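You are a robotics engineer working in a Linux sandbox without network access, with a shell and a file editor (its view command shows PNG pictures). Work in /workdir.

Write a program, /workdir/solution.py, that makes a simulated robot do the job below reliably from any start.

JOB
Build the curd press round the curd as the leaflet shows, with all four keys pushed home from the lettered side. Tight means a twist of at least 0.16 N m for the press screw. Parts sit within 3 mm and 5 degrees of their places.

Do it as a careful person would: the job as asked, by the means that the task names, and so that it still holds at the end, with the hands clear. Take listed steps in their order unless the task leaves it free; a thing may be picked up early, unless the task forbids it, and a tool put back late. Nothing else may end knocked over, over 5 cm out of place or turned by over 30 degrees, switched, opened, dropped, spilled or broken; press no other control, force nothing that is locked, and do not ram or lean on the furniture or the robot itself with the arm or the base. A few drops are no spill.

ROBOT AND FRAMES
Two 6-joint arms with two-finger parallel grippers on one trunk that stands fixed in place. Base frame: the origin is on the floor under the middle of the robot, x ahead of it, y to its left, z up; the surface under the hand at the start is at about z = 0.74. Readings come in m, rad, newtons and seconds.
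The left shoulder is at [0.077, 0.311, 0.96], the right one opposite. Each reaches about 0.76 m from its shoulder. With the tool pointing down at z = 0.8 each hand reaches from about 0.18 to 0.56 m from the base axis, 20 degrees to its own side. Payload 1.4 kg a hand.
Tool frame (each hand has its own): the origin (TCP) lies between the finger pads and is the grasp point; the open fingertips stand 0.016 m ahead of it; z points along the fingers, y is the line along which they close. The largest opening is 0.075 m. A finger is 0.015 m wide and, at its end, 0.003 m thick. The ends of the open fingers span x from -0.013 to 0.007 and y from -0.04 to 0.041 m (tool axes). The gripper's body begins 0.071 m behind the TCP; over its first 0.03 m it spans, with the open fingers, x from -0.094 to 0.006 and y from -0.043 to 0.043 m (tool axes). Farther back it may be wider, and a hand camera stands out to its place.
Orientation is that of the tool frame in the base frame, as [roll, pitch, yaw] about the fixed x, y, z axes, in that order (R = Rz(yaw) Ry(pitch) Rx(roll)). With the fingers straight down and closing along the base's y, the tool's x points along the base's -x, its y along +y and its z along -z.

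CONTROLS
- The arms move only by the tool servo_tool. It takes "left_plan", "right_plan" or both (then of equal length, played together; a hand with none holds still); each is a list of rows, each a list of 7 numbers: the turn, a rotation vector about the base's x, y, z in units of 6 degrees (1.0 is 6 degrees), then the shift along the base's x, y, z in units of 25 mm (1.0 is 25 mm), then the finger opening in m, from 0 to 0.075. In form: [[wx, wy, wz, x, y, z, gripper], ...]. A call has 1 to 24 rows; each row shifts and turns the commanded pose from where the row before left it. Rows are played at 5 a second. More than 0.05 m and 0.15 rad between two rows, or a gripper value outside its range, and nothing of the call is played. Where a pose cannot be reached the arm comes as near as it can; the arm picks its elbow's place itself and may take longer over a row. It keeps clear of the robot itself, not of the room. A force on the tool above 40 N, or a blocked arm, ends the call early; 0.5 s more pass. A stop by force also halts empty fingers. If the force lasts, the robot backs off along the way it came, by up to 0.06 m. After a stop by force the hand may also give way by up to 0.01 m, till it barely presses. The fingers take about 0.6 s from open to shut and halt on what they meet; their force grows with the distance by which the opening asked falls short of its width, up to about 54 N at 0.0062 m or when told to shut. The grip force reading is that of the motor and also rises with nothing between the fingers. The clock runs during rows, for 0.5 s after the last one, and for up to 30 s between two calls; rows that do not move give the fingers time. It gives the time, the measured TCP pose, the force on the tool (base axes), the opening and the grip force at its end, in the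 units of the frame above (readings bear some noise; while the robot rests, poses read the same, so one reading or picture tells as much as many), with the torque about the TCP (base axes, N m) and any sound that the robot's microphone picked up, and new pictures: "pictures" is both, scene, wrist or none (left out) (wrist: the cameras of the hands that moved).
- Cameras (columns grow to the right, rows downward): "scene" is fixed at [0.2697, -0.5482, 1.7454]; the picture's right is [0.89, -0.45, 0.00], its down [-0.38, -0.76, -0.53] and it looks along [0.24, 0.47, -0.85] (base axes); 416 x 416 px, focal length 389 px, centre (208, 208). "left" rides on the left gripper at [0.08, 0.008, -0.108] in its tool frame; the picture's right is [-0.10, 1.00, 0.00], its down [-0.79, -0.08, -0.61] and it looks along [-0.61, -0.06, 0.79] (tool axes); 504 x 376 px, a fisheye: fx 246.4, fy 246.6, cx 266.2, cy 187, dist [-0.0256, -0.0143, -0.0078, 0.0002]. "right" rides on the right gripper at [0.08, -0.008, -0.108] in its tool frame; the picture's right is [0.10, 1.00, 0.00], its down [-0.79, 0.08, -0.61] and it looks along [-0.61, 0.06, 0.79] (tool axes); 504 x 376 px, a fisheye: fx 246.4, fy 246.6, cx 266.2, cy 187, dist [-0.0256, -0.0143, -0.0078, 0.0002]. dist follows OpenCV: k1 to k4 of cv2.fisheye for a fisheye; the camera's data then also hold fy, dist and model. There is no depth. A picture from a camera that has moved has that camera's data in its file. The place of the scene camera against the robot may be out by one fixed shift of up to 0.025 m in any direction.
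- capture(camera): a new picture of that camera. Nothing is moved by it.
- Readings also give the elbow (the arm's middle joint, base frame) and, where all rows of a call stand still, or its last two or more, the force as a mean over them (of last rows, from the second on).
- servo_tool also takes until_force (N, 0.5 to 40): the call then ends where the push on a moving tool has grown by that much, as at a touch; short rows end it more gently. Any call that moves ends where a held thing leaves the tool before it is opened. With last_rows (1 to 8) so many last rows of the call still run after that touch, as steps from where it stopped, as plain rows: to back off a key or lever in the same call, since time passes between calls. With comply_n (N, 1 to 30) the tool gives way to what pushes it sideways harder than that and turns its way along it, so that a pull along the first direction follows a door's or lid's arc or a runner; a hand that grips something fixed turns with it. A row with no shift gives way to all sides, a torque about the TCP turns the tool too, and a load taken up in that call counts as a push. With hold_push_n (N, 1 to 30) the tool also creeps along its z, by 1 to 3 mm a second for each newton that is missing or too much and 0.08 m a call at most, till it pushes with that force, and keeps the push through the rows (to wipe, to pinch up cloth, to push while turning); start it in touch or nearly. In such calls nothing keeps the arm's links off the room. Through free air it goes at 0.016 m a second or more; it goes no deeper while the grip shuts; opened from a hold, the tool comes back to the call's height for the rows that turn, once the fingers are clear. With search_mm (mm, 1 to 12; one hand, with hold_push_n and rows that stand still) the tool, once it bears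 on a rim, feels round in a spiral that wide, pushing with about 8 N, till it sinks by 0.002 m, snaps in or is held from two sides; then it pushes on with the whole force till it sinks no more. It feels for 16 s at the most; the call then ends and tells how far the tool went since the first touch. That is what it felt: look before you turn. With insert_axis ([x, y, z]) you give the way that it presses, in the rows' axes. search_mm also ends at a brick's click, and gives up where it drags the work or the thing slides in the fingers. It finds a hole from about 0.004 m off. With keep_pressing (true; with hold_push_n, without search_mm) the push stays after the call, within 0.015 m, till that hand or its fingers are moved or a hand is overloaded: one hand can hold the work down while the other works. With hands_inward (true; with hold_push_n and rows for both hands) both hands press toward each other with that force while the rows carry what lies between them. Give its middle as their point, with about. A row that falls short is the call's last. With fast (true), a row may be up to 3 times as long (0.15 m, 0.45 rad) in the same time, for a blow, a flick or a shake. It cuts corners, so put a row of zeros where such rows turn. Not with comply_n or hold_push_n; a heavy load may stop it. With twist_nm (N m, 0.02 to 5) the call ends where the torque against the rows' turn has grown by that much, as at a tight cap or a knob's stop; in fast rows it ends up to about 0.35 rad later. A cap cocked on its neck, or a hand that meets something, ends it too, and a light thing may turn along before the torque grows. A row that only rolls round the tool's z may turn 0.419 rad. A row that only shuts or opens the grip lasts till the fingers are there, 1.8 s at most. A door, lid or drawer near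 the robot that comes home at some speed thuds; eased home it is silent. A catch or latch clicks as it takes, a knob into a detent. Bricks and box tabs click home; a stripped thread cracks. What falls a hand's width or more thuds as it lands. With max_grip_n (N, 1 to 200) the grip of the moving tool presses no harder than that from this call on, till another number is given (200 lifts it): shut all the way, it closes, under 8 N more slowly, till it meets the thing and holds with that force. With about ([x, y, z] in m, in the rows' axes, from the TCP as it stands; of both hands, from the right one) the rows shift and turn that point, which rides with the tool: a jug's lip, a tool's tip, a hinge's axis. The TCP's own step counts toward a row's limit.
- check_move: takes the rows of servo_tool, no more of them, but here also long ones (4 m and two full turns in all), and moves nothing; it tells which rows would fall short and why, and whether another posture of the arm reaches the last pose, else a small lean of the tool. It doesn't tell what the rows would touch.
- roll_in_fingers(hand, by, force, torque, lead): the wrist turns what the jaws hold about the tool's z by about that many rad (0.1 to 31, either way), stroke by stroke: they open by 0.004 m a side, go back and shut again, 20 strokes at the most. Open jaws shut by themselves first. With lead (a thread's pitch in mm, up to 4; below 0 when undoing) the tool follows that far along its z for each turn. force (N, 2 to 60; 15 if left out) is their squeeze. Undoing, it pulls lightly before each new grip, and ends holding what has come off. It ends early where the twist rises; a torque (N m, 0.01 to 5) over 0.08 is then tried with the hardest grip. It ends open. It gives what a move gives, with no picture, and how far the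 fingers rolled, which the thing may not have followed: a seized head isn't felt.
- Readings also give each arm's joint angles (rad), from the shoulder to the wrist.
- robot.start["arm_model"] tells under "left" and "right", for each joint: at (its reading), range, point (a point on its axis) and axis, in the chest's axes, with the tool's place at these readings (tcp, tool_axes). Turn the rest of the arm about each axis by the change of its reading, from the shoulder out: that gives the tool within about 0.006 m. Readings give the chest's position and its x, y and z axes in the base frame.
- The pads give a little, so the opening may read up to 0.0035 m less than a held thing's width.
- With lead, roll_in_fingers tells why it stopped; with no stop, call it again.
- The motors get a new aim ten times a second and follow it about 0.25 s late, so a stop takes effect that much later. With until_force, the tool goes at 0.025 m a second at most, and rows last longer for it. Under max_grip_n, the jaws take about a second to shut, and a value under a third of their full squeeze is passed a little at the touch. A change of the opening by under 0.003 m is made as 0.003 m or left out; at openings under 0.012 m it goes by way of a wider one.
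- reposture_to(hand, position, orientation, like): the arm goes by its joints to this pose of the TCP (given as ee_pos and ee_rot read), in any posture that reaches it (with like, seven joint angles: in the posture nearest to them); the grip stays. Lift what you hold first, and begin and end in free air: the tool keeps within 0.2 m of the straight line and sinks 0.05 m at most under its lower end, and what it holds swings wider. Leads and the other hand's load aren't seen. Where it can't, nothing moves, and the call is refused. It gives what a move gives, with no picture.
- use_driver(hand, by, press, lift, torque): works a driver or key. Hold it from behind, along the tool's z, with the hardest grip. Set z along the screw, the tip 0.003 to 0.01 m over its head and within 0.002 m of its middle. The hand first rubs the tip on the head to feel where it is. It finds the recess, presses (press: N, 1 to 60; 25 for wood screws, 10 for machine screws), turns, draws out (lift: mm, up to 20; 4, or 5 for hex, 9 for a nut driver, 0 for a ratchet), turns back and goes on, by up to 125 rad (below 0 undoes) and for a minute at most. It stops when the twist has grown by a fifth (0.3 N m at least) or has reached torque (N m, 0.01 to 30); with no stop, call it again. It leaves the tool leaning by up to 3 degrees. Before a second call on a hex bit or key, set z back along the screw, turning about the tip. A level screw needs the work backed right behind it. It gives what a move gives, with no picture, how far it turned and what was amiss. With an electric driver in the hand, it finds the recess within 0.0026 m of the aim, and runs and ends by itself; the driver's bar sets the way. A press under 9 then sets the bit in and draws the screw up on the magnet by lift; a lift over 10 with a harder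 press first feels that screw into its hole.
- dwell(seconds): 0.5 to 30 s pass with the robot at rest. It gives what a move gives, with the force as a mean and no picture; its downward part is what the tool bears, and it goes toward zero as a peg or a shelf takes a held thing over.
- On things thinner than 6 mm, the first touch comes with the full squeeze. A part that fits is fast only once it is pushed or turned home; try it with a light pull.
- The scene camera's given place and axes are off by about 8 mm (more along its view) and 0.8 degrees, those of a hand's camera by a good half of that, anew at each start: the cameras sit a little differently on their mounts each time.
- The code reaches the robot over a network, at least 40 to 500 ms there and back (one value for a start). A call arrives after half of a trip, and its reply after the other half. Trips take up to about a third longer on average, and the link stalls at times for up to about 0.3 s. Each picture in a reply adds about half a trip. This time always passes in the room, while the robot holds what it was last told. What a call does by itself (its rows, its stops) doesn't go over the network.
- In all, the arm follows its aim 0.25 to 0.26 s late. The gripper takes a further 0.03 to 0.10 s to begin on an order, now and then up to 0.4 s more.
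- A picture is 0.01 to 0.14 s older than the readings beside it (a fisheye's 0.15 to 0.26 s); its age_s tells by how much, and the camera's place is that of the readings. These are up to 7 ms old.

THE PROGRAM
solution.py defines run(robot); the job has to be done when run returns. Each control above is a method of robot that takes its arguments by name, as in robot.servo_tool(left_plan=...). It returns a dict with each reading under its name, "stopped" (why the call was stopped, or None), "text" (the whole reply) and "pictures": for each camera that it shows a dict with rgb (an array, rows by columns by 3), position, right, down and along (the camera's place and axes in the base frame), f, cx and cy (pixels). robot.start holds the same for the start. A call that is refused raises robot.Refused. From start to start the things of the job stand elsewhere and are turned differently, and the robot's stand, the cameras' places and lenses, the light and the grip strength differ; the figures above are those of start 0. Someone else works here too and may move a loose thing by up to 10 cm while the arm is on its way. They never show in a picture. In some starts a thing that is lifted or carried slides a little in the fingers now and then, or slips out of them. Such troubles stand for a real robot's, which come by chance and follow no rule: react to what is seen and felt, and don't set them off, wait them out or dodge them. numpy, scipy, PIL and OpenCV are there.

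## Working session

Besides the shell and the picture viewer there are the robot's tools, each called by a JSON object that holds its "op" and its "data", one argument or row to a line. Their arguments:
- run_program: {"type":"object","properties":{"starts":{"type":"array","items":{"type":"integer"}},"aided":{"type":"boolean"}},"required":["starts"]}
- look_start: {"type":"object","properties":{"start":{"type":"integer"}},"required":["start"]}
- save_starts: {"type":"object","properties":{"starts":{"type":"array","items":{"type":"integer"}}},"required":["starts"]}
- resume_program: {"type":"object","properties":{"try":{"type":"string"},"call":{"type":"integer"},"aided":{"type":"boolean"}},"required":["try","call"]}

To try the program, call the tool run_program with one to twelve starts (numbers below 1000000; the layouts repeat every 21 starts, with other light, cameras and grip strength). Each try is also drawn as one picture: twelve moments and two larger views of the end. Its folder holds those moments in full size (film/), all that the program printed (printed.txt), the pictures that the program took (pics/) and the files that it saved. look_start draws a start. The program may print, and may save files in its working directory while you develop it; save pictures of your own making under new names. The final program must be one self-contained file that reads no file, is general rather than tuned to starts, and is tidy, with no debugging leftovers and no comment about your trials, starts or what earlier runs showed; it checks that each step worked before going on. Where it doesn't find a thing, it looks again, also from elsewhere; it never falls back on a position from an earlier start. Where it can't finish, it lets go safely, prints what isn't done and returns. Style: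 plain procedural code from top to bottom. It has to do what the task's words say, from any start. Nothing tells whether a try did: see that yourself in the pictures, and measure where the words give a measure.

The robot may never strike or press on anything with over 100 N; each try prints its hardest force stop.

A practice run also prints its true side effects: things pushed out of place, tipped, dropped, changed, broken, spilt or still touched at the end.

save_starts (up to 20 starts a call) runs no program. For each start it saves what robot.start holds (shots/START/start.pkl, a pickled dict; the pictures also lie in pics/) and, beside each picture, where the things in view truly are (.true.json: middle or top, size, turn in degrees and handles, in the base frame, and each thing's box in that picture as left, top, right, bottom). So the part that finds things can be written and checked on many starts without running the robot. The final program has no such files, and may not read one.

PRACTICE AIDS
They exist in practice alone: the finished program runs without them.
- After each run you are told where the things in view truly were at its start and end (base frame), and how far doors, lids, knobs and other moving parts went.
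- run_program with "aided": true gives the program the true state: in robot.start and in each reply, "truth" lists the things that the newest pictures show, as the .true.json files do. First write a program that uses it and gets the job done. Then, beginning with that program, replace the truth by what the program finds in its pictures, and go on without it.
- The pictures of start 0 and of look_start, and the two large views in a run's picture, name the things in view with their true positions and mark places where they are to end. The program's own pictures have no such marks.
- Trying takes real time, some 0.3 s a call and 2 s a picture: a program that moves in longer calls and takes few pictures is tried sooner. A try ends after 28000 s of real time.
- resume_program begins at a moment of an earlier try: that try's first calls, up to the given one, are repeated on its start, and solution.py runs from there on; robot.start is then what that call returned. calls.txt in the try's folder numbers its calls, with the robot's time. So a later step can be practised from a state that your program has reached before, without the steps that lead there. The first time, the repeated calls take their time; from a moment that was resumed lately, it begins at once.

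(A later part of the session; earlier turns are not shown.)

```bash
cd /workdir && cat src/i_grasp.py src/h_room.py
```

```text
# ---------------------------------------------------------------- choosing a grasp

PAD_POINT = 10 * MM
OPENING_ROOM = 9 * MM


def pinches(points, axes, width, leans=range(-48, 49, 6), skews=(0,), top=1000, cost=0.0):
    """Tool poses in a part's frame that close along the axes at the points (x, y, z in mm, and a cost), at many leans.

    A skewed tool comes at the part askew, and the part rights itself between the closing fingers.
    """
    axis, point, flip, lean, skew = map(np.array, zip(*itertools.product(axes, points, BOTH, leans, skews)))
    closing, down = axis * flip[:, None], np.where(np.abs(axis[:, 2:]) > 0.9, Y, -Z)
    R = np.stack([np.cross(closing, down), closing, down], -1) @ ry(lean * DEG)
    tool, gripped = (frame(point[:, :3] * MM, axes) @ frame(-PAD_POINT * Z) for axes in (R @ rx(skew * DEG), R))
    bite = top - (carry(tool, [[0, s * width * MM / 2, 16 * MM] for s in BOTH])[..., 2] / MM).max(1)
    cost = cost + point[:, 3] + np.abs(skew) / 15 + np.maximum(8 - bite, 0) / 8
    return tuple(column[bite > 3] for column in (tool, gripped, np.full(len(R), width * MM), cost))


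def grasp_table(*groups):
    tool, gripped, width, cost = map(np.concatenate, zip(*groups))
    return SimpleNamespace(tool=tool, gripped=gripped, width=width, cost=cost)


def some_of(table, rows):
    return SimpleNamespace(**{name: column[rows] for name, column in vars(table).items()})


def unhindered(form, table):
    """Those of the grasps with which a part stays clear of the gripper's body."""
    body = gripper_balls(WIDE)
    body = body[body[:, 2] < -60 * MM]
    return some_of(table, clearance(carry(table.tool, body[:, :3]), body[:, 3], [(form, np.eye(4))], floor=-1) > 3 * MM)


ALL_ROUND = rz(np.arange(12) * np.pi / 12) @ Y
SKEWS = range(-24, 25, 6)
STEEP = range(-78, 79, 6)
KEY_GRASPS = grasp_table(pinches([(0, y, z, abs(y + 11) / 20 + (z - 2) / 10) for y in (-11, -15, -19) for z in (2, 4, 6)], [X], 16, STEEP))
GRASPS = {
    "base": grasp_table(pinches([(x, 0, -4, abs(x) / 15) for x in (0, -12, 12)], [Y], 60.4, skews=(0, -8, 8))),
    "plate": grasp_table(pinches([(x, 0, z, abs(x) / 40) for x in (0, -15, 15, -30, 30) for z in (12, 13)], [Y], 57, skews=SKEWS, top=12)),
    "curd": grasp_table(pinches([(x, 0, z, abs(x) / 12 + (z - 20) / 20) for x in (0, -8, 8) for z in (20, 28)], [Y], 54, skews=SKEWS, top=40)),
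    "side board": grasp_table(pinches([(x, 0, z, abs(x) / 50 + abs(z - 68) / 30) for x in (0, -25, 25) for z in (64, 68, 70, 72)], [Y], 14, skews=SKEWS, top=74)),
    "end board": grasp_table(pinches([(0, y, z, abs(y) / 25 + abs(z - 56) / 30) for y in (0, -12, 12) for z in (52, 56, 58, 60)], [X], 10, skews=SKEWS, top=62)),
    "follower": grasp_table(pinches([(0, 0, 22, 0), (0, 0, 26, 0.3)], ALL_ROUND, 32)),
    "pad": grasp_table(pinches([(0, 0, z, (z - 15) / 6) for z in (15, 17, 19)], ALL_ROUND, 18, STEEP),
                       pinches([(0, 4, z, 0.3) for z in (9.5, 13)], [X], 18, STEEP), pinches([(0, y, 9.5, 0.5) for y in (2, 4.5)], [Z], 19, range(108, 253, 6))),
    "upright": unhindered(UPRIGHT, grasp_table(pinches([(0, 0, z, abs(z - 100) / 100) for z in (70, 85, 100, 115, 125)], [Y], 26, range(-90, 91, 3)))),
    "long key": KEY_GRASPS,
    "short key": KEY_GRASPS,
    "beam": grasp_table(pinches([(x, 0, z, abs(x) / 50 + (z - 11) / 40) for x in (0, -20, 20, -40, 40) for z in (11, 15, 19)], [Y], 40, skews=SKEWS, top=22)),
    "screw": grasp_table(pinches([(0, 0, 57, 0)], [Y], 14), pinches([(0, 0, 55, 0)], [X], 56, STEEP, cost=0.2),
                         pinches([(0, y, 18, 1) for y in (-3, 3)], [X], 14.2, [*range(-126, -53, 9), *range(54, 127, 9)]))}


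def opening_for(width):
    return min(width + OPENING_ROOM, WIDE)


def rate_poses(arm, T, width, solids, rated):
    """Lower the marks in rated by how cramped the arm is with the tool at T; minus infinity where it cannot be there."""
    live = np.isfinite(rated)
    marks = np.full(rated.shape, -np.inf)
    for size in np.unique(width):
        some = live & (width == size)
        q = posture(arm, T[some])
        free = leeway(q)
        room = np.full(len(q), -1.0)
        room[free > 0.03] = arm_room(arm, q[free > 0.03], opening_for(size), solids)
        marks[some] = np.where(room > -1 * MM, -np.maximum(5 * np.maximum(0.2 - free, 0), np.maximum(1 - room / (5 * MM), 0) ** 2), -np.inf)
    return np.minimum(rated, marks)


def ways_out(T):
    """Three directions in which the hand may leave a pose: backward, slanting and upward."""
    return np.array([unit(-T[..., :3, 2] * (1 - share) + Z * share) for share in (0, 0.5, 1)])


def rate_visit(arm, T, width, solids, rated):
    """Rate tool poses that the open hand has to get to or leave, for each of its ways out."""
    rated = rate_poses(arm, T, width, solids, rated)
    marks = np.array([rated - 0.02 * i for i in range(3)])
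    for (i, way), distance in itertools.product(enumerate(ways_out(T)), (15 * MM, 45 * MM)):
        marks[i] = rate_poses(arm, shifted(T, way * distance), width, solids, marks[i])
    return marks


def rate_pick(arm, table, T, solids, way=Z):
    """Marks for taking a thing that lies at T with each grasp, and drawing it out along way."""
    tools = T @ table.tool
    marks = rate_poses(arm, shifted(tools, 25 * MM * way), table.width, [], np.where(tools[..., 2, 2] < -0.3, 0.0, -np.inf))
    return rate_visit(arm, tools, table.width, solids, marks) - table.cost / 2 - 0.3 * (1 + tools[..., 2, 2])


def rate_place(arm, table, T, before, solids):
    """Marks for bringing a thing by way of the poses before to T with each grasp, and leaving it there."""
    tools = T @ table.gripped
    marks = np.zeros(tools.shape[:-2])
    for U in (*before, T):
        marks = rate_poses(arm, U @ table.gripped, table.width - OPENING_ROOM, solids, marks)
    return rate_visit(arm, tools, table.width, solids, marks) - table.cost / 2 - 0.3 * (1 + tools[..., 2, 2])


def seat_for(thing, on, place, R, way=-Z, depth=5, lead=(0, 0, 0), slant=(0, 0, 0), shoves=(), rest=0, cost=0.0):
    """A place (mm) for a part on another (None: the room): how it is turned, and the way and depth that it goes in.

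    With a lead, the part is offered that far aside and slanted by so many degrees, so that one corner, its toe,
    goes in first; the shoves (N), one after the other, take the toe into the seat's corner.
    With a rest, the hand lets go so many mm short of the place and then pokes the part home.
    """
    local, aside = frame((np.array(place) - rest * way) * MM, R), np.array(lead) * MM
    corners = carry(local, corners_of(thing.form.boxes).reshape(-1, 3))
    front = corners[corners @ way > (corners @ way).max() - 0.5 * MM]
    middle, half = (front.max(0) + front.min(0)) / 2, np.ptp(front, axis=0) / 2
    return Node(on=on, local=local, way=way, depth=(depth - rest) * MM, rest=rest * MM, cost=cost, aside=aside,
                slant=np.sign(aside) * slant * DEG, shoves=[-np.sign(aside) * shove for shove in shoves],
                toe=carry(inv(local), middle - np.sign(aside) * half), foot=carry(inv(local), middle), sole=carry(inv(local), front))


def moved_seat(seat, by):
    """The seat as if it lay elsewhere; its mouth moves only sideways."""
    return Node(**{**vars(seat), "local": shifted(seat.local, by), "depth": seat.depth + by @ seat.way})


def seat_pose(seat):
    return pose_of(seat.on) @ seat.local


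def seat_way(seat):
    return pose_of(seat.on)[:3, :3] @ seat.way


def entry_pose(seat, deep, aside=0.0, slanted=0.0):
    """The pose of a part whose toe has gone deep past the seat's mouth, with shares of the seat's lead and slant."""
    local = pivot(carry(seat.local, seat.toe), np.cross(seat.way, seat.slant * slanted)) @ seat.local
    return pose_of(seat.on) @ shifted(local, seat.way * (deep - seat.depth) + seat.aside * aside)


def misfit(thing, seat):
    """How far a part is short of its seat, how far beside its line, and how much it is turned from it."""
    T, home, way = pose_of(thing), seat_pose(seat), seat_way(seat)
    off = carry(home, seat.foot) - carry(T, seat.foot)
    angle = np.arccos(min(1.0, abs(T[:3, 2] @ home[:3, 2]))) if thing.name in ("pad", "screw") else norm(gap(T, home)[:3])
    return off @ way, norm(off - way * (off @ way)), angle


def sunk(thing, seat, point):
    """How far a point of a part's sole has gone past the mouth of its seat."""
    return seat.depth - (carry(seat_pose(seat), point) - carry(pose_of(thing), point)) @ seat_way(seat)


def engaged(thing, seat):
    """Whether a part is already some way into a seat."""
    short, beside, angle = misfit(thing, seat)
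    return seat.on is not None and short < seat.depth - 6 * MM and beside < 3 * MM and angle < 8 * DEG


def rate_seat(arm, thing, table, seat, solids):
    before = [pose_of(thing)] if engaged(thing, seat) else [entry_pose(seat, -15 * MM, 1, 1), entry_pose(seat, 0, 1, 1), entry_pose(seat, seat.depth / 2)]
    return rate_place(arm, table, seat_pose(seat), before, solids).max(0) - seat.cost


def free_spots(thing, solids):
    """Poses in which a thing could be put down on the level, clear of everything else. The stubby pad may be let go aslant."""
    form, rng, count = thing.form, np.random.default_rng(thing.takes), 3000
    rests = np.array([R for R, _, _ in thing.kind.rests if form is not SCREW or R is not FLAT])
    R = rz(rng.uniform(0, 2 * np.pi, count)) @ rests[rng.integers(len(rests), size=count)]
    R = turn(rng.uniform(-1, 1, (count, 3)) * 15 * DEG * (form is PAD)) @ R
    middles = rng.uniform([0.34, -0.48, 0], [0.58, 0.48, 0], (count, 3))
    middles[::3, :2] = carry(thing.origin, middle_of(form))[:2] + rng.normal(0, 30 * MM, (count // 3, 2))
    spots = frame(middles, R) @ frame(-middle_of(form))
    points = carry(spots, form.points[::max(1, len(form.points) // 60)])
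    heights = np.array([ground((points + 6 * MM * way).reshape(-1, 3)).reshape(points.shape[:2]) for way in (X, -X, Y, -Y)])
    level = (np.ptp(heights, axis=(0, 2)) == 0) & (points[..., 0].min(1) > 0.29) & (np.abs(points[..., 1]).max(1) < 0.56)
    lifts = (heights[0, :, :1] - points[..., 2].min(1, keepdims=True)) * Z
    clear = clearance(points + lifts[:, None] + 14 * MM * Z, 0, solids) > 12 * MM
    return shifted(spots, lifts)[level & clear]


def rate_stopovers(thing, spots, seats, solids):
    """For each spot, the mark of the best way on from there to one of the seats, if need be by way of a spot that is much like it."""
    table, marks = GRASPS[thing.name], np.full(len(spots), -6.0)
    if thing.form is PAD:
        spots = np.array([pad_at_rest(T) for T in spots])
    for arm in job.arms if seats else ():
        place = np.max([rate_seat(arm, thing, table, seat, solids) for seat in seats], 0)
        rows = best_rows(place)
        marks = np.maximum(marks, (rate_pick(arm, some_of(table, rows), spots[:, None], solids).max(0) + place[rows]).max(1, initial=-np.inf))
    return np.maximum(marks, (marks - 2 - np.linalg.norm(spots[:, None] - spots, axis=(2, 3))).max(1))


def plan_move(thing, seats):
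    """The best arm and grasp to take a thing to one of the seats; else to a stopover or a free spot, to take it anew there."""
    solids, options = obstacles(thing), [(-np.inf, None, 0, None)]
    if thing.parent in job.arms:
        arms, picks = [thing.parent], [np.zeros(1)]
        table = grasp_table((inv(thing.local)[None], inv(thing.local)[None], [thing.parent.grip_width], [0.0]))
        options.append((-20, thing.parent, 0, seat_for(thing, None, thing.origin[:3, 3] / MM, thing.origin[:3, :3])))
    else:
        arms, table = job.arms, GRASPS[thing.name]
        thing.origin, thing.awkward, thing.takes = pose_of(thing), False, thing.takes + 1
        picks = [rate_pick(arm, table, pose_of(thing), solids, -seat_way(thing.seat) if thing.seat else Z).max(0) for arm in arms]
    detours = [(seat, rate_stopovers(thing, seat_pose(seat)[None], seats, solids)[0] - 0.7) for seat in thing.stopovers if not engaged(thing, seat)]
    for (arm, pick), (seat, onward) in itertools.product(zip(arms, picks), [] if thing.awkward else [(seat, 0) for seat in seats] + detours):
        rows = np.flatnonzero(np.isfinite(pick))
        if len(rows):
            marks = pick[rows] + rate_seat(arm, thing, some_of(table, rows), seat, solids) + onward
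            options.append((marks.max(), arm, rows[marks.argmax()], seat))
    spots = None
    for batch, enough in enumerate((-1.3, -2.2, -3, -4)):
        if max(option[0] for option in options) > enough - min((seat.cost for seat in seats), default=0):
            break
        spots = free_spots(thing, solids) if spots is None else spots
        some = spots[120 * batch:120 * batch + 120]
        onward = rate_stopovers(thing, some, seats, solids) if len(some) else some
        for arm, pick in zip(arms, picks):
            rows = best_rows(pick)
            if len(rows) and len(some):
                marks = rate_place(arm, some_of(table, rows), some[:, None], [shifted(some[:, None], 20 * MM * Z)], solids).max(0)
                marks += pick[rows] + onward[:, None] - 0.5
                k, i = np.unravel_index(marks.argmax(), marks.shape)
                options.append((marks[k, i], arm, rows[i], seat_for(thing, None, some[k, :3, 3] / MM, some[k, :3, :3])))
    mark, arm, row, seat = max(options, key=lambda option: option[0])
    if arm is None:
        lose(thing, f"no hand can take the {thing.name} to its place")
    return SimpleNamespace(mark=mark, arm=arm, grasp=some_of(table, [row]), seat=seat)


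def best_rows(marks, count=30):
    """The best few grasps, and a spread of the others that are possible."""
    order = np.argsort(-marks)[:np.isfinite(marks).sum()]
    return np.unique(np.r_[order[:count // 2], order[:len(order) // 2 + 1:max(1, len(order) // count)]])


FINGERTIPS = np.array([(x, s * y, z) for x, y, z in ((-6.3, 1.5, 14.2), (7.5, 2, 16.3), (8, 6.3, -12.7), (-41, 2, -26)) for s in BOTH]) * MM
KEY_END = -22 * MM * Y


def plan_poke(key, seat):
    """The arm, and its tool's pose when the key is home, for pushing the key with shut fingertips while the camera sees it from the side."""
    way, end = seat_way(seat), carry(seat_pose(seat), KEY_END)
    swing, lean, roll = np.array(list(itertools.product(range(-45, 46, 15), range(15, 66, 10), range(-180, 180, 15)))).T
    R = aim(np.arctan2(way[1], way[0]) / DEG + swing, lean, roll)
    shares = np.exp((way @ R) @ FINGERTIPS.T / (1.5 * MM))
    tips = shares @ FINGERTIPS / shares.sum(1, keepdims=True)
    tools, options = frame(end, R) @ frame(-tips), []
    for arm in job.arms:
        marks = np.where(tips[:, 2] > 13.5 * MM, 0.0, -np.inf)
        for back in np.linspace(-4 * MM, misfit(key, seat)[0] + 15 * MM, 3):
            marks = rate_poses(arm, shifted(tools, -back * way), np.full(len(R), -OPENING_ROOM), obstacles(key), marks)
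        marks -= (unit(carry(tools, arm.camera.local[:3, 3]) - end - 25 * MM * way) @ way) ** 2 + 0.3 * (1 - way @ R[:, :, 2].T)
        options.append((marks.max(), arm, tools[marks.argmax()]))
    mark, arm, T = max(options, key=lambda option: option[0])
    if not np.isfinite(mark):
        raise Trouble(f"no hand can push the {key.name} home")
    return arm, T


# ---------------------------------------------------------------- room to move

def solid(*blocks):
    return SimpleNamespace(boxes=np.array(blocks), low=np.min(blocks, (0, 1)), high=np.max(blocks, (0, 1)))


TRUNK = solid(block(280, 860, 800, 865, x=28), block(70, 70, 860, 1500, x=-30))
BEYOND_REACH = solid(*[block(400, 800, 740, top, x=near + 200, y=y) for near, top, y in ((690, 785, -400), (710, 835, -400), (740, 1000, -400), (760, 1000, 400))])
LINK = solid(block(300, 80, -40, 75, x=125))


def gripper_solid(opening):
    reach = opening / MM / 2
    return solid(*[block(8 - back, thick, top, bottom, x=(8 + back) / 2, y=s * (reach + thick / 2)) for s in BOTH
                   for back, thick, top, bottom in ((-16, 4, 2, 16), (-30, 7, -14, 2), (-50, 15, -35, -14), (-78, 24, -60, -35))],
                 block(106, 100, -101, -60, x=-41), block(76, 76, -275, -101, x=-44), block(115, 40, -150, -100, x=48))


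def gripper_balls(opening):
    """Balls, as x, y, z and radius in the tool's frame, that cover the gripper."""
    balls = [(x, s * (opening / MM / 2 + r), z, r) for s in BOTH
             for z, back, r in ((15.3, -8, 1.5), (8, -13, 2), (0, -20, 2.6), (-10, -28, 3.2), (-22, -38, 5), (-36, -54, 8), (-50, -70, 11.5))
             for x in np.linspace(back + r, 9 - r, 4)]
    balls += [(x, y, -76, 20) for x in (-78, -53, -28, -3) for y in (-34, 0, 34)]
    balls += [(-44, 0, -110, 48), (-44, 0, -160, 48), (87, 0, -117, 28), (55, 0, -128, 18), (25, 0, -135, 18)]
    return np.array(balls) * MM


def posture(arm, T):
    """The joint readings at which the tool truly is at T."""
    return joints_for(arm.side, inv(pose_of(arm.parent)) @ T) - true_joints(arm, 0)


def tool_at(arm, q):
    return pose_of(arm.parent) @ chain(arm.side, true_joints(arm, q))[2]


def arm_solids(arm, q, opening):
    axes, points, T = chain(arm.side, true_joints(arm, q))
    shoulder = pose_of(arm.parent)
    links = [(unit(b - a), a) for a, b in zip(points[1:3], points[2:4])]
    return [(gripper_solid(opening), shoulder @ T)] + [
        (LINK, shoulder @ frame(start, np.column_stack([way, axes[1], np.cross(way, axes[1])]))) for way, start in links]


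def other_arm(arm):
    return job.arms[arm is job.arms[0]]


def obstacles(*but):
    """The shapes and poses of all that the arms have to keep clear of, besides each other; a lost thing counts where it last was."""
    things = [(thing.form, pose_of(thing)) for thing in known_things() if thing not in but]
    cleats = [(solid(*CLEATS[hand]), tray.local) for hand, tray in zip(HANDS, job.trays) if tray.local is not None]
    return things + cleats + [(TRUNK, np.eye(4)), (BEYOND_REACH, np.eye(4))]


def box_distance(points, low, high):
    beyond = np.maximum(low.astype(np.float32) - points, points - high.astype(np.float32))
    outside = np.maximum(beyond, 0)
    return np.sqrt(np.einsum("ij,ij->i", outside, outside)) + np.minimum(np.maximum(np.maximum(beyond[:, 0], beyond[:, 1]), beyond[:, 2]), 0)


def clearance(centres, radii, solids, far=50 * MM, floor=TABLE):
    """For each set of balls, the least distance to the table and the solids, up to far."""
    flat = centres.reshape(-1, 3).astype(np.float32)
    radii = np.broadcast_to(radii, centres.shape[:-1]).ravel().astype(np.float32)
    room = np.minimum(flat[:, 2] - floor - radii, far)
    for form, T in solids:
        corners = carry(T, corners_of([np.array([form.low, form.high])])[0])
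        near = np.arange(len(flat))
        for axis in (2, 1, 0):
            near = near[np.abs(flat[near, axis] - corners[:, axis].mean()) < np.ptp(corners[:, axis]) / 2 + radii[near] + far]
        local = carry(inv(T), flat[near]).astype(np.float32)
        for box in form.boxes if len(near) else ():
            room[near] = np.minimum(room[near], box_distance(local, *box) - radii[near])
    return room.reshape(centres.shape[:-1]).min(-1, initial=far)


def arm_room(arm, q, opening, solids, load=(), floor=TABLE):
    """The clearance of an arm at each of the postures q; load are points that ride with the tool."""
    _, points, T = chain(arm.side, true_joints(arm, q))
    balls = np.vstack([gripper_balls(opening), np.pad(np.reshape(load, (-1, 3)), ((0, 0), (0, 1)))])
    links = [points[..., 2, :] + share * (points[..., 3, :] - points[..., 2, :]) for share in (0, 0.25, 0.5, 0.75, 1)]
    centres = np.concatenate([carry(T, balls[:, :3]), np.stack(links, -2)], -2)
    return clearance(carry(pose_of(arm.parent), centres), np.r_[balls[:, 3], [55 * MM] * 5], solids, floor=floor)


def load_of(arm):
    if arm.held is None:
        return ()
    return carry(arm.held.local, arm.held.form.points[::max(1, len(arm.held.form.points) // 150)])


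def raised(arm, q, height, inward):
    """A posture with the tool higher up and nearer the shoulder, leaning outward as far as that takes."""
    T = tool_at(arm, q)
    across = unit(np.cross(T[:3, 3] - pose_of(arm.parent)[:3, 3], Z))
    options = posture(arm, nudged(T, np.array([[*across * lean, *(np.cross(across, Z) * inward + height * Z)] for lean in np.arange(0, 1, 0.1)])))
    possible = (leeway(options) > min(0.05, leeway(q)) - 1e-6) & (np.abs(options - q).max(1) < 1.5)
    return options[possible.argmax()] if possible.any() else q - [0, height / 0.4, 0, 0, 0, 0]


def arch(start, over_start, over_goal, goal):
    t = np.linspace(0, 1, 16 + int(np.abs(goal - start) @ [25, 25, 20, 10, 10, 8]))[:, None]
    s = 1 - t
    return s ** 5 * start + (5 * s ** 4 * t + 10 * s ** 3 * t ** 2) * over_start + (10 * s ** 2 * t ** 3 + 5 * s * t ** 4) * over_goal + t ** 5 * goal


def route(arm, goal, opening):
    """Postures that lead clear of everything to the posture goal, arching as high as needed; None if there are none."""
    other, load, ends = other_arm(arm), load_of(arm), np.array([arm.q, goal])
    hazards = [(obstacles(arm.held), 20 * MM), (arm_solids(other, other.q, other.width), 30 * MM)]
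    rooms = [arm_room(arm, ends, opening, solids, load) for solids, _ in hazards]
    lifts = np.array([(0, 0), (30, 0), (60, 0), (100, 0), (70, 60), (150, 0), (140, 100), (220, 0), (200, 160)]) * MM
    overs = [[raised(arm, q, *lift) for lift in lifts] for q in ends]
    best = -7 * MM, None
    for i, j in sorted(itertools.product(range(len(lifts)), repeat=2), key=lambda pair: pair[0] ** 2 + pair[1] ** 2):
        path = arch(arm.q, overs[0][i], overs[1][j], goal)
        if leeway(path).min() < min(0.03, leeway(ends).min()) - 0.01:
            continue
        away = norm(tool_at(arm, path)[:, None, :3, 3] - tool_at(arm, ends)[:, :3, 3])
        spare = min((arm_room(arm, path, opening, solids, load) - np.minimum(wanted, (room - 1 * MM + 0.15 * away).min(1))).min()
                    for (solids, wanted), room in zip(hazards, rooms))
        best = max(best, (spare, path), key=lambda pair: pair[0])
        if spare >= -1e-6:
            break
    return best[1]
```

```bash
cd /workdir && cat src/c_parts.py src/e_hand.py src/f_state.py
```

```text
def key_shape(shank):
    """A key along y, from the shoulder of its head; the tip is tapered."""
    taper = [((4 * a, shank - 5, 4 * b), (2.2 * a, shank, 2.2 * b)) for a in BOTH for b in BOTH]
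    return shape([block(16, 22, -8, 8, y=-11), block(8, shank - 5, -4, 4, y=(shank - 5) / 2), block(4.4, 5, -2.2, 2.2, y=shank - 2.5)],
                 lines=taper, skip=[block(9, 4.9, -5, 5, y=shank - 5 + 2.45)], fillet=1)


def square(size, z):
    return [((a * size / 2, b * size / 2, z), (-b * size / 2, a * size / 2, z)) for a in BOTH for b in BOTH]


BASE = shape([block(270, 130, -40, 0)],
             [block(26.6, 26.6, -32, 1, x=100 * s) for s in BOTH] + [block(140.6, 14.4, -12, 1, y=37.4 * s) for s in BOTH]
             + [block(89, 58, -3, 1)] + [block(9, 110, -23.2, -14.2, x=100 * s, y=-20) for s in BOTH], step=4)
PLATE = shape([block(88, 57, 0, 11)], [block(3, 70, 8, 12, x=12.1 * (i - 2.5)) for i in range(6)])
PLATE.weights[(np.abs(PLATE.points[:, :2]) < np.array([43, 28]) * MM).all(1)] *= 0.3
CURD = shape([block(84, 54, 0, 40)], skip=[block(9, 9, z - 4.5, z + 4.5, 42 * a, 27 * b) for a in BOTH for b in BOTH for z in (0, 40)], fillet=4)
SIDE_BOARD = shape([block(140, 14, 0, 74)], [block(10.8, 10, -1, 75, x=50 * s, y=7) for s in BOTH])
END_BOARD = shape([block(9.8, 70, 0, 62)], fillet=1.5)
FOLLOWER = shape([block(88, 59, 0, 10)], rounds=[(0, 0, 16, 10, 31), (0, 0, 9.3, 31, 31)])
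PAD = shape([], rounds=[(0, 0, 9, 0, 19)], fillet=1.6)
UPRIGHT = shape([block(26, 26, 0, 132.5), block(18, 18, 132.5, 174), block(12, 12, 174, 178)],
                [block(9, 40, z - 4.5, z + 4.5) for z in (13, 159.5)], skip=[block(20, 20, 173.9, 177.9)])
LONG_KEY = key_shape(88)
SHORT_KEY = key_shape(42)
BEAM = shape([block(250, 40, 0, 22)], [block(19, 19, -1, 23, x=100 * s) for s in BOTH], [(0, 0, 7.9, 22, 22)], square(22, 22), step=3)
SCREW = shape([block(56, 13.4, 46, 64)], rounds=[(0, 0, 7.1, 0, 37.5), (0, 0, 12, 37.5, 46)], fillet=2)
HOLDER = shape([], rounds=[(0, 0, 14, 0, 20), (0, 0, 7.8, 20, 20)])
TRAYS = {"left": shape([block(276.6, 291.3, -10, 0)], step=5), "right": shape([block(283, 288.6, -10, 0)], step=5)}
CLEATS = {"left": [block(26, 32, 0, 12, x, y) for x in (56.3, 111.3) for y in (65, -90.5)],
          "right": [block(6, 22, 0, 4, x, y) for x, y in ((-32, 114.6), (-32, 64.6), (-76, 14.6), (-76, -35.4))]}

FLAT = np.eye(3)
ON_SIDE = rx(90 * DEG)
ALONG_X = rz(-90 * DEG)


def kind(form, colour, *rests):
    """rests: the ways a part may lie, each as its orientation, the heights of its outlines in mm and its period in degrees."""
    return SimpleNamespace(form=form, colour=colour, rests=rests)


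KINDS = {
    "left tray": kind(TRAYS["left"], "pale", (rz(-30 * DEG), [5], 60)),
    "right tray": kind(TRAYS["right"], "pale", (rz(-30 * DEG), [5], 60)),
    "base": kind(BASE, "oak", (FLAT, [40], 180)),
    "beam": kind(BEAM, "walnut", (FLAT, [21], 180)),
    "long key": kind(LONG_KEY, "red", (FLAT, [11], 360)),
    "short key": kind(SHORT_KEY, "blue", (FLAT, [11], 360)),
    "curd": kind(CURD, "white", (FLAT, [39], 180)),
    "plate": kind(PLATE, "walnut", (FLAT, [7.9], 180)),
    "side board": kind(SIDE_BOARD, "oak", (FLAT, [73], 360)),
    "end board": kind(END_BOARD, "walnut", (FLAT, [61], 180)),
    "upright": kind(UPRIGHT, "oak", (ON_SIDE @ rz(90 * DEG), [21], 360)),
    "follower": kind(FOLLOWER, "oak", (FLAT, [9, 30], 180)),
    "holder": kind(HOLDER, "oak", (FLAT, [19], 1)),
    "screw": kind(SCREW, "black", (ON_SIDE, [11], 360), (FLAT, [62], 180)),
    "pad": kind(PAD, "brass", (FLAT, [18], 1), (ON_SIDE, [9], 180))}

# The racks and rests of the trays: what each is made for, where (mm) and how turned.
RACKS = {
    "left": [(name, (x, y, 0), R) for name, y, R in (("side board", 65, ALONG_X), ("end board", -90.5, FLAT)) for x in (56.3, 111.3)],
    "right": [("long key", (-108, y, 8), ALONG_X) for y in (114.6, 64.6)] + [("short key", (-108, y, 8), ALONG_X) for y in (14.6, -35.4)]
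    + [("upright", (x, 124.4, 13), ON_SIDE @ rz(90 * DEG)) for x in (0, 52)] + [("holder", (-87.4, -98.8, 0), FLAT)]}


# ---------------------------------------------------------------- the gripper in its own camera

FINGER_OUTLINES = np.array([
    [[-48, 1.0, -41], [-40.9, 1.7, -26.2], [-6.3, 0.1, 14.2], [7.5, 0.2, 16.3], [7.8, 2.0, 15.5], [8.0, 6.3, -12.7], [8.7, 23.2, -54.2], [8.3, 23.7, -62]],
    [[-46.7, 1.9, -32.4], [-28, 1.0, -10.3], [-9.7, 0.0, 11.8], [7.5, 0.2, 16.3], [7.8, 2.0, 15.5], [8.1, 6.7, -12.9], [8.1, 22.3, -50.1], [5.1, 24.4, -64.8]]])


def finger_outlines(arm):
    """The two fingers' outlines, as their camera sees them, in mm in the tool's frame."""
    return [(line + [0, arm.width / MM / 2, 0]) * [1, s * arm.side, 1] for line, s in zip(FINGER_OUTLINES, BOTH)]


def mask_gripper(view, arm):
    def trace(line):
        points = np.concatenate([np.linspace(a, b, 5) for a, b in zip(line, line[1:])])
        return np.round(pixels(view, carry(inv(arm.camera.local), points * MM))).astype(np.int32)

    covered = np.zeros_like(view.clear)
    for line in finger_outlines(arm):
        cv2.fillPoly(covered, [trace(np.vstack([line, line[-1] - 15 * Z, line[0] - 15 * Z]))], 1)
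    rail = trace(np.array([[6, y, -62] for y in (-200, -50, 0, 50, 200)]))
    cv2.fillPoly(covered, [np.vstack([rail, [[600, 500], [-100, 500]]]).astype(np.int32)], 1)
    view.clear[cv2.dilate(covered, cv2.getStructuringElement(cv2.MORPH_ELLIPSE, (7, 7))) > 0] = 0


# ---------------------------------------------------------------- what is known: a tree of poses and their joint covariance

SKEW = 1.5 * DEG
WOBBLE = 0.35 * DEG


class Node(SimpleNamespace):
    """A pose in the tree; it equals only itself."""
    __eq__, __hash__ = object.__eq__, object.__hash__


def spread(turns, shifts, axes=np.eye(3)):
    """The covariance of a pose known within turns (degrees) and shifts (mm) along the axes."""
    R = np.kron(np.eye(2), axes[:3, :3])
    return R @ np.diag(np.r_[np.ones(3) * turns * DEG, np.ones(3) * shifts * MM] ** 2) @ R.T


def add_node(parent, local, covariance, **more):
    first = len(job.covariance)
    job.covariance = np.pad(job.covariance, (0, len(covariance)))
    job.covariance[first:, first:] = covariance
    job.nodes.append(Node(parent=parent, local=local, slot=slice(first, len(job.covariance)), errors=None, **more))
    return job.nodes[-1]


def add_arm(name):
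    """An arm hangs on a shoulder and carries a camera; each of its joints reads off by a fixed and a changing angle."""
    side = SIDE[name]
    shoulder = add_node(None, frame([0.06, 0.3 * side, 0.96], rx(0.3 * DEG * side) @ ry(-0.7 * DEG)), spread(0.5, 3))
    arm = add_node(shoulder, None, np.diag(np.repeat([SKEW, WOBBLE], 6) ** 2), name=name, side=side, held=None, view=None,
                   command=None, opening=WIDE, read=np.zeros(6), play=np.zeros(6))
    arm.errors = np.zeros(12)
    arm.camera = add_node(arm, nominal_mount(side), spread(0.5, 4.5))
    return arm


def attach(thing, parent, local, covariance):
    """Forget all that was known of where a thing is, and put it anew on a parent (None: the room)."""
    job.covariance[thing.slot] = job.covariance[:, thing.slot] = 0
    job.covariance[thing.slot, thing.slot] = covariance
    thing.parent, thing.local = parent, local


def loosen(thing, covariance):
    job.covariance[thing.slot, thing.slot] += covariance


def true_joints(arm, q):
    return q + arm.errors[:6] + arm.errors[6:]


def pose_of(node):
    if node is None:
        return np.eye(4)
    return pose_of(node.parent) @ (node.local if node.errors is None else chain(node.side, true_joints(node, node.q))[2])


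def lever(offset):
    """What a nudge of a rigid body amounts to at a point that lies off its origin."""
    M = np.eye(6)
    M[3:, :3] = np.cross(np.eye(3), offset).T
    return M


def joint_jacobian(side, q):
    axes, points, T = chain(side, q)
    return np.swapaxes(np.concatenate([axes, np.cross(axes, T[..., None, :3, 3] - points)], -1), -1, -2)


def sensitivity(node, point):
    """How each unknown nudges a node, taken at a point that rides with it."""
    J = np.zeros((6, len(job.covariance)))
    while node is not None:
        own = lever(point - pose_of(node)[:3, 3]) @ np.kron(np.eye(2), pose_of(node.parent)[:3, :3])
        J[:, node.slot] = own if node.errors is None else np.tile(own @ joint_jacobian(node.side, true_joints(node, node.q)), 2)
        node = node.parent
    return J


def relation(node, other, point=None):
    """The sensitivity and the covariance of a node's pose relative to another."""
    point = pose_of(node)[:3, 3] if point is None else point
    H = sensitivity(node, point) - sensitivity(other, point)
    return H, H @ job.covariance @ H.T


def learn(H, before, off, after):
    """Take in that a relation, known within before, has turned out to be off by off, within after."""
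    gain = job.covariance @ H.T @ np.linalg.inv(before)
    job.covariance -= gain @ (before - after) @ gain.T
    job.covariance = (job.covariance + job.covariance.T) / 2
    change = gain @ off
    for node in job.nodes:
        if node.errors is not None:
            node.errors = node.errors + change[node.slot]
        elif node.local is not None:
            node.local = nudged(node.local, change[node.slot])


def age_wobble(arm):
    """What was learnt of the changing part of an arm's errors fades as its posture changes."""
    keep = np.exp(-0.5 * (norm(arm.q - arm.q_seen) / 0.8) ** 2 - 0.008 * (norm(arm.q - arm.q_seen) > 0.002))
    rows = np.arange(arm.slot.start + 6, arm.slot.stop)
    arm.errors[6:] *= keep
    job.covariance[rows] *= keep
    job.covariance[:, rows] *= keep
    job.covariance[rows, rows] += (1 - keep ** 2) * WOBBLE ** 2
    arm.q_seen = arm.q


def take_readings(reply):
    """The joints' angles are what the motors read, less backlash and flexing. An arm without a command is commanded to where it is."""
    for arm in job.arms:
        tool = frame(reply[arm.name + "_ee_pos"], Rotation.from_euler("xyz", reply[arm.name + "_ee_rot"]).as_matrix())
        read = joints_for(arm.side, shifted(tool, -np.array([0.06, 0.3 * arm.side, 0.96])))
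        if np.isnan(read).any():
            read = np.delete(reply[arm.name + "_joint angles"], 2)
        if arm.command is None:
            arm.command, arm.slack = read, np.zeros(6)
        arm.play = np.where(np.abs(read - arm.read) < 0.01, np.clip(arm.play + (read - arm.read) / 0.001, -1, 1), arm.slack)
        arm.read, arm.q = read, read - arm.play * JOINT_BACKLASH - (arm.command - read) * JOINT_FLEX
        arm.width, arm.twist = reply[arm.name + "_gripper_width"], reply[arm.name + "_ft_torque"][2]


# ---------------------------------------------------------------- seeing things

def take_view(arm, picture):
    age_wobble(arm)
    arm.view = make_view(picture)
    other = other_arm(arm)
    arm.view.camera, arm.view.screens = arm.camera, arm_solids(other, other.q, other.width)
    mask_gripper(arm.view, arm)


def edges_only(points, tangents, weights):
    return SimpleNamespace(points=points, tangents=tangents, weights=weights, bevels=0 * points, boxes=np.zeros((0, 2, 3)), tubes=[])


def find_camera(arm, picture):
    """Learn how the camera sits on the gripper from the outline of the fingers."""
    fingers = shape([block(1, 1, -200, -199)], lines=[pair for line in finger_outlines(arm) for pair in zip(line, line[1:])])
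    view, tool = make_view(picture), pose_of(arm)
    view.pose = pose_of(arm.camera)
    H, before = relation(arm, arm.camera)
    before += spread(0.4, [0.3, 0.3, 0.6], tool)
    found = locate(view, fingers, tool, np.linalg.inv(before), reach=24)
    learn(H, before, gap(tool, found.pose), np.linalg.inv(found.info))


def is_known(node):
    return node is None or node in job.arms or (node.local is not None and is_known(node.parent))


def known_things():
    return [thing for thing in job.things if is_known(thing)]


def in_the_way(thing, view):
    """The other things, with their poses, that may hide a part of this one."""
    points = carry(pose_of(thing), thing.form.points[::max(1, len(thing.form.points) // 80)])
    others = [(other.form, pose_of(other)) for other in known_things() if other is not thing] + view.screens
    return [(form, T) for form, T in others
            if hidden_by(np.array([[form.low, form.high]]), carry(inv(T), view.pose[:3, 3]), carry(inv(T), points), 8 * MM).any()]


def expectation(view, thing, point):
    """The relation of a thing to a camera, with what no picture can tell added to its covariance."""
    H, covariance = relation(thing, view.camera, point)
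    sight = point - view.pose[:3, 3]
    covariance += spread(0.15, 0.1 + 0.7 * norm(sight))
    covariance[3:, 3:] += np.outer(sight, sight) * 0.003 ** 2
    return H, covariance


def doubt_in_pixels(view, covariance, T, point):
    """How far a point that rides with a pose may be from where it is expected in a picture."""
    sight = point - view.pose[:3, 3]
    across = (np.eye(3) - np.outer(unit(sight), unit(sight))) @ lever(point - T[:3, 3])[3:]
    return np.sqrt(np.linalg.eigvalsh(across @ covariance @ across.T)[-1]) / norm(sight) * view.focal[0]


def get_bearings(view):
    """Learn roughly where a camera is from all the things at rest that it sees, taken as one."""
    view.pose = pose_of(view.camera)
    seen = []
    for thing in known_things():
        T = pose_of(thing)
        if thing.parent not in job.arms and is_clear(view, pixels(view, carry(inv(view.pose) @ T, thing.form.points[::5]))).any():
            points, tangents, weights = outline(view, thing.form, T, in_the_way(thing, view))
            seen.append((weights @ drawn(view, T, points, tangents)[2], thing, carry(T, points), tangents @ T[:3, :3].T, weights))
    if sum(item[0] for item in seen) < 150:
        return
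    anchor = max(seen, key=lambda item: item[0])[1]
    points, tangents, weights = (np.concatenate([item[i] for item in seen]) for i in (2, 3, 4))
    T, thin = frame(points.mean(0)), len(points) // 700 + 1
    H, before = expectation(view, anchor, T[:3, 3])
    doubt = doubt_in_pixels(view, before, T, T[:3, 3])
    if doubt > 1.5:
        scene = edges_only(points[::thin] - T[:3, 3], tangents[::thin] * thin, weights[::thin])
        found = locate(view, scene, T, np.linalg.inv(before), reach=min(30, 6 + 3 * doubt))
        if found.score > 0.3:
            seen_to = np.linalg.inv(np.linalg.inv(found.info - np.linalg.inv(before) + firmness(30, 300)) + spread(0.3, 0.8))
            after = np.linalg.inv(np.linalg.inv(before) + seen_to)
            learn(H, before, gap(T, found.pose), after)


def sighting(view, thing):
    """Fit a thing in a picture, near where it is believed to be."""
    view.pose, T = pose_of(view.camera), pose_of(thing)
    H, before = expectation(view, thing, T[:3, 3])
    doubt = doubt_in_pixels(view, before, T, carry(T, middle_of(thing.form)))
    others = in_the_way(thing, view)
    if doubt > 2:
        found = locate(view, thing.form, T, np.linalg.inv(before), others, min(30, 3 + 2 * doubt))
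    else:
        found = fit(view, thing.form, T, np.linalg.inv(before), others, (3, 2, 1.5, 1.0, 0.7))
    found.lesson = H, before, gap(T, found.pose), np.linalg.inv(found.info)
    return found
```

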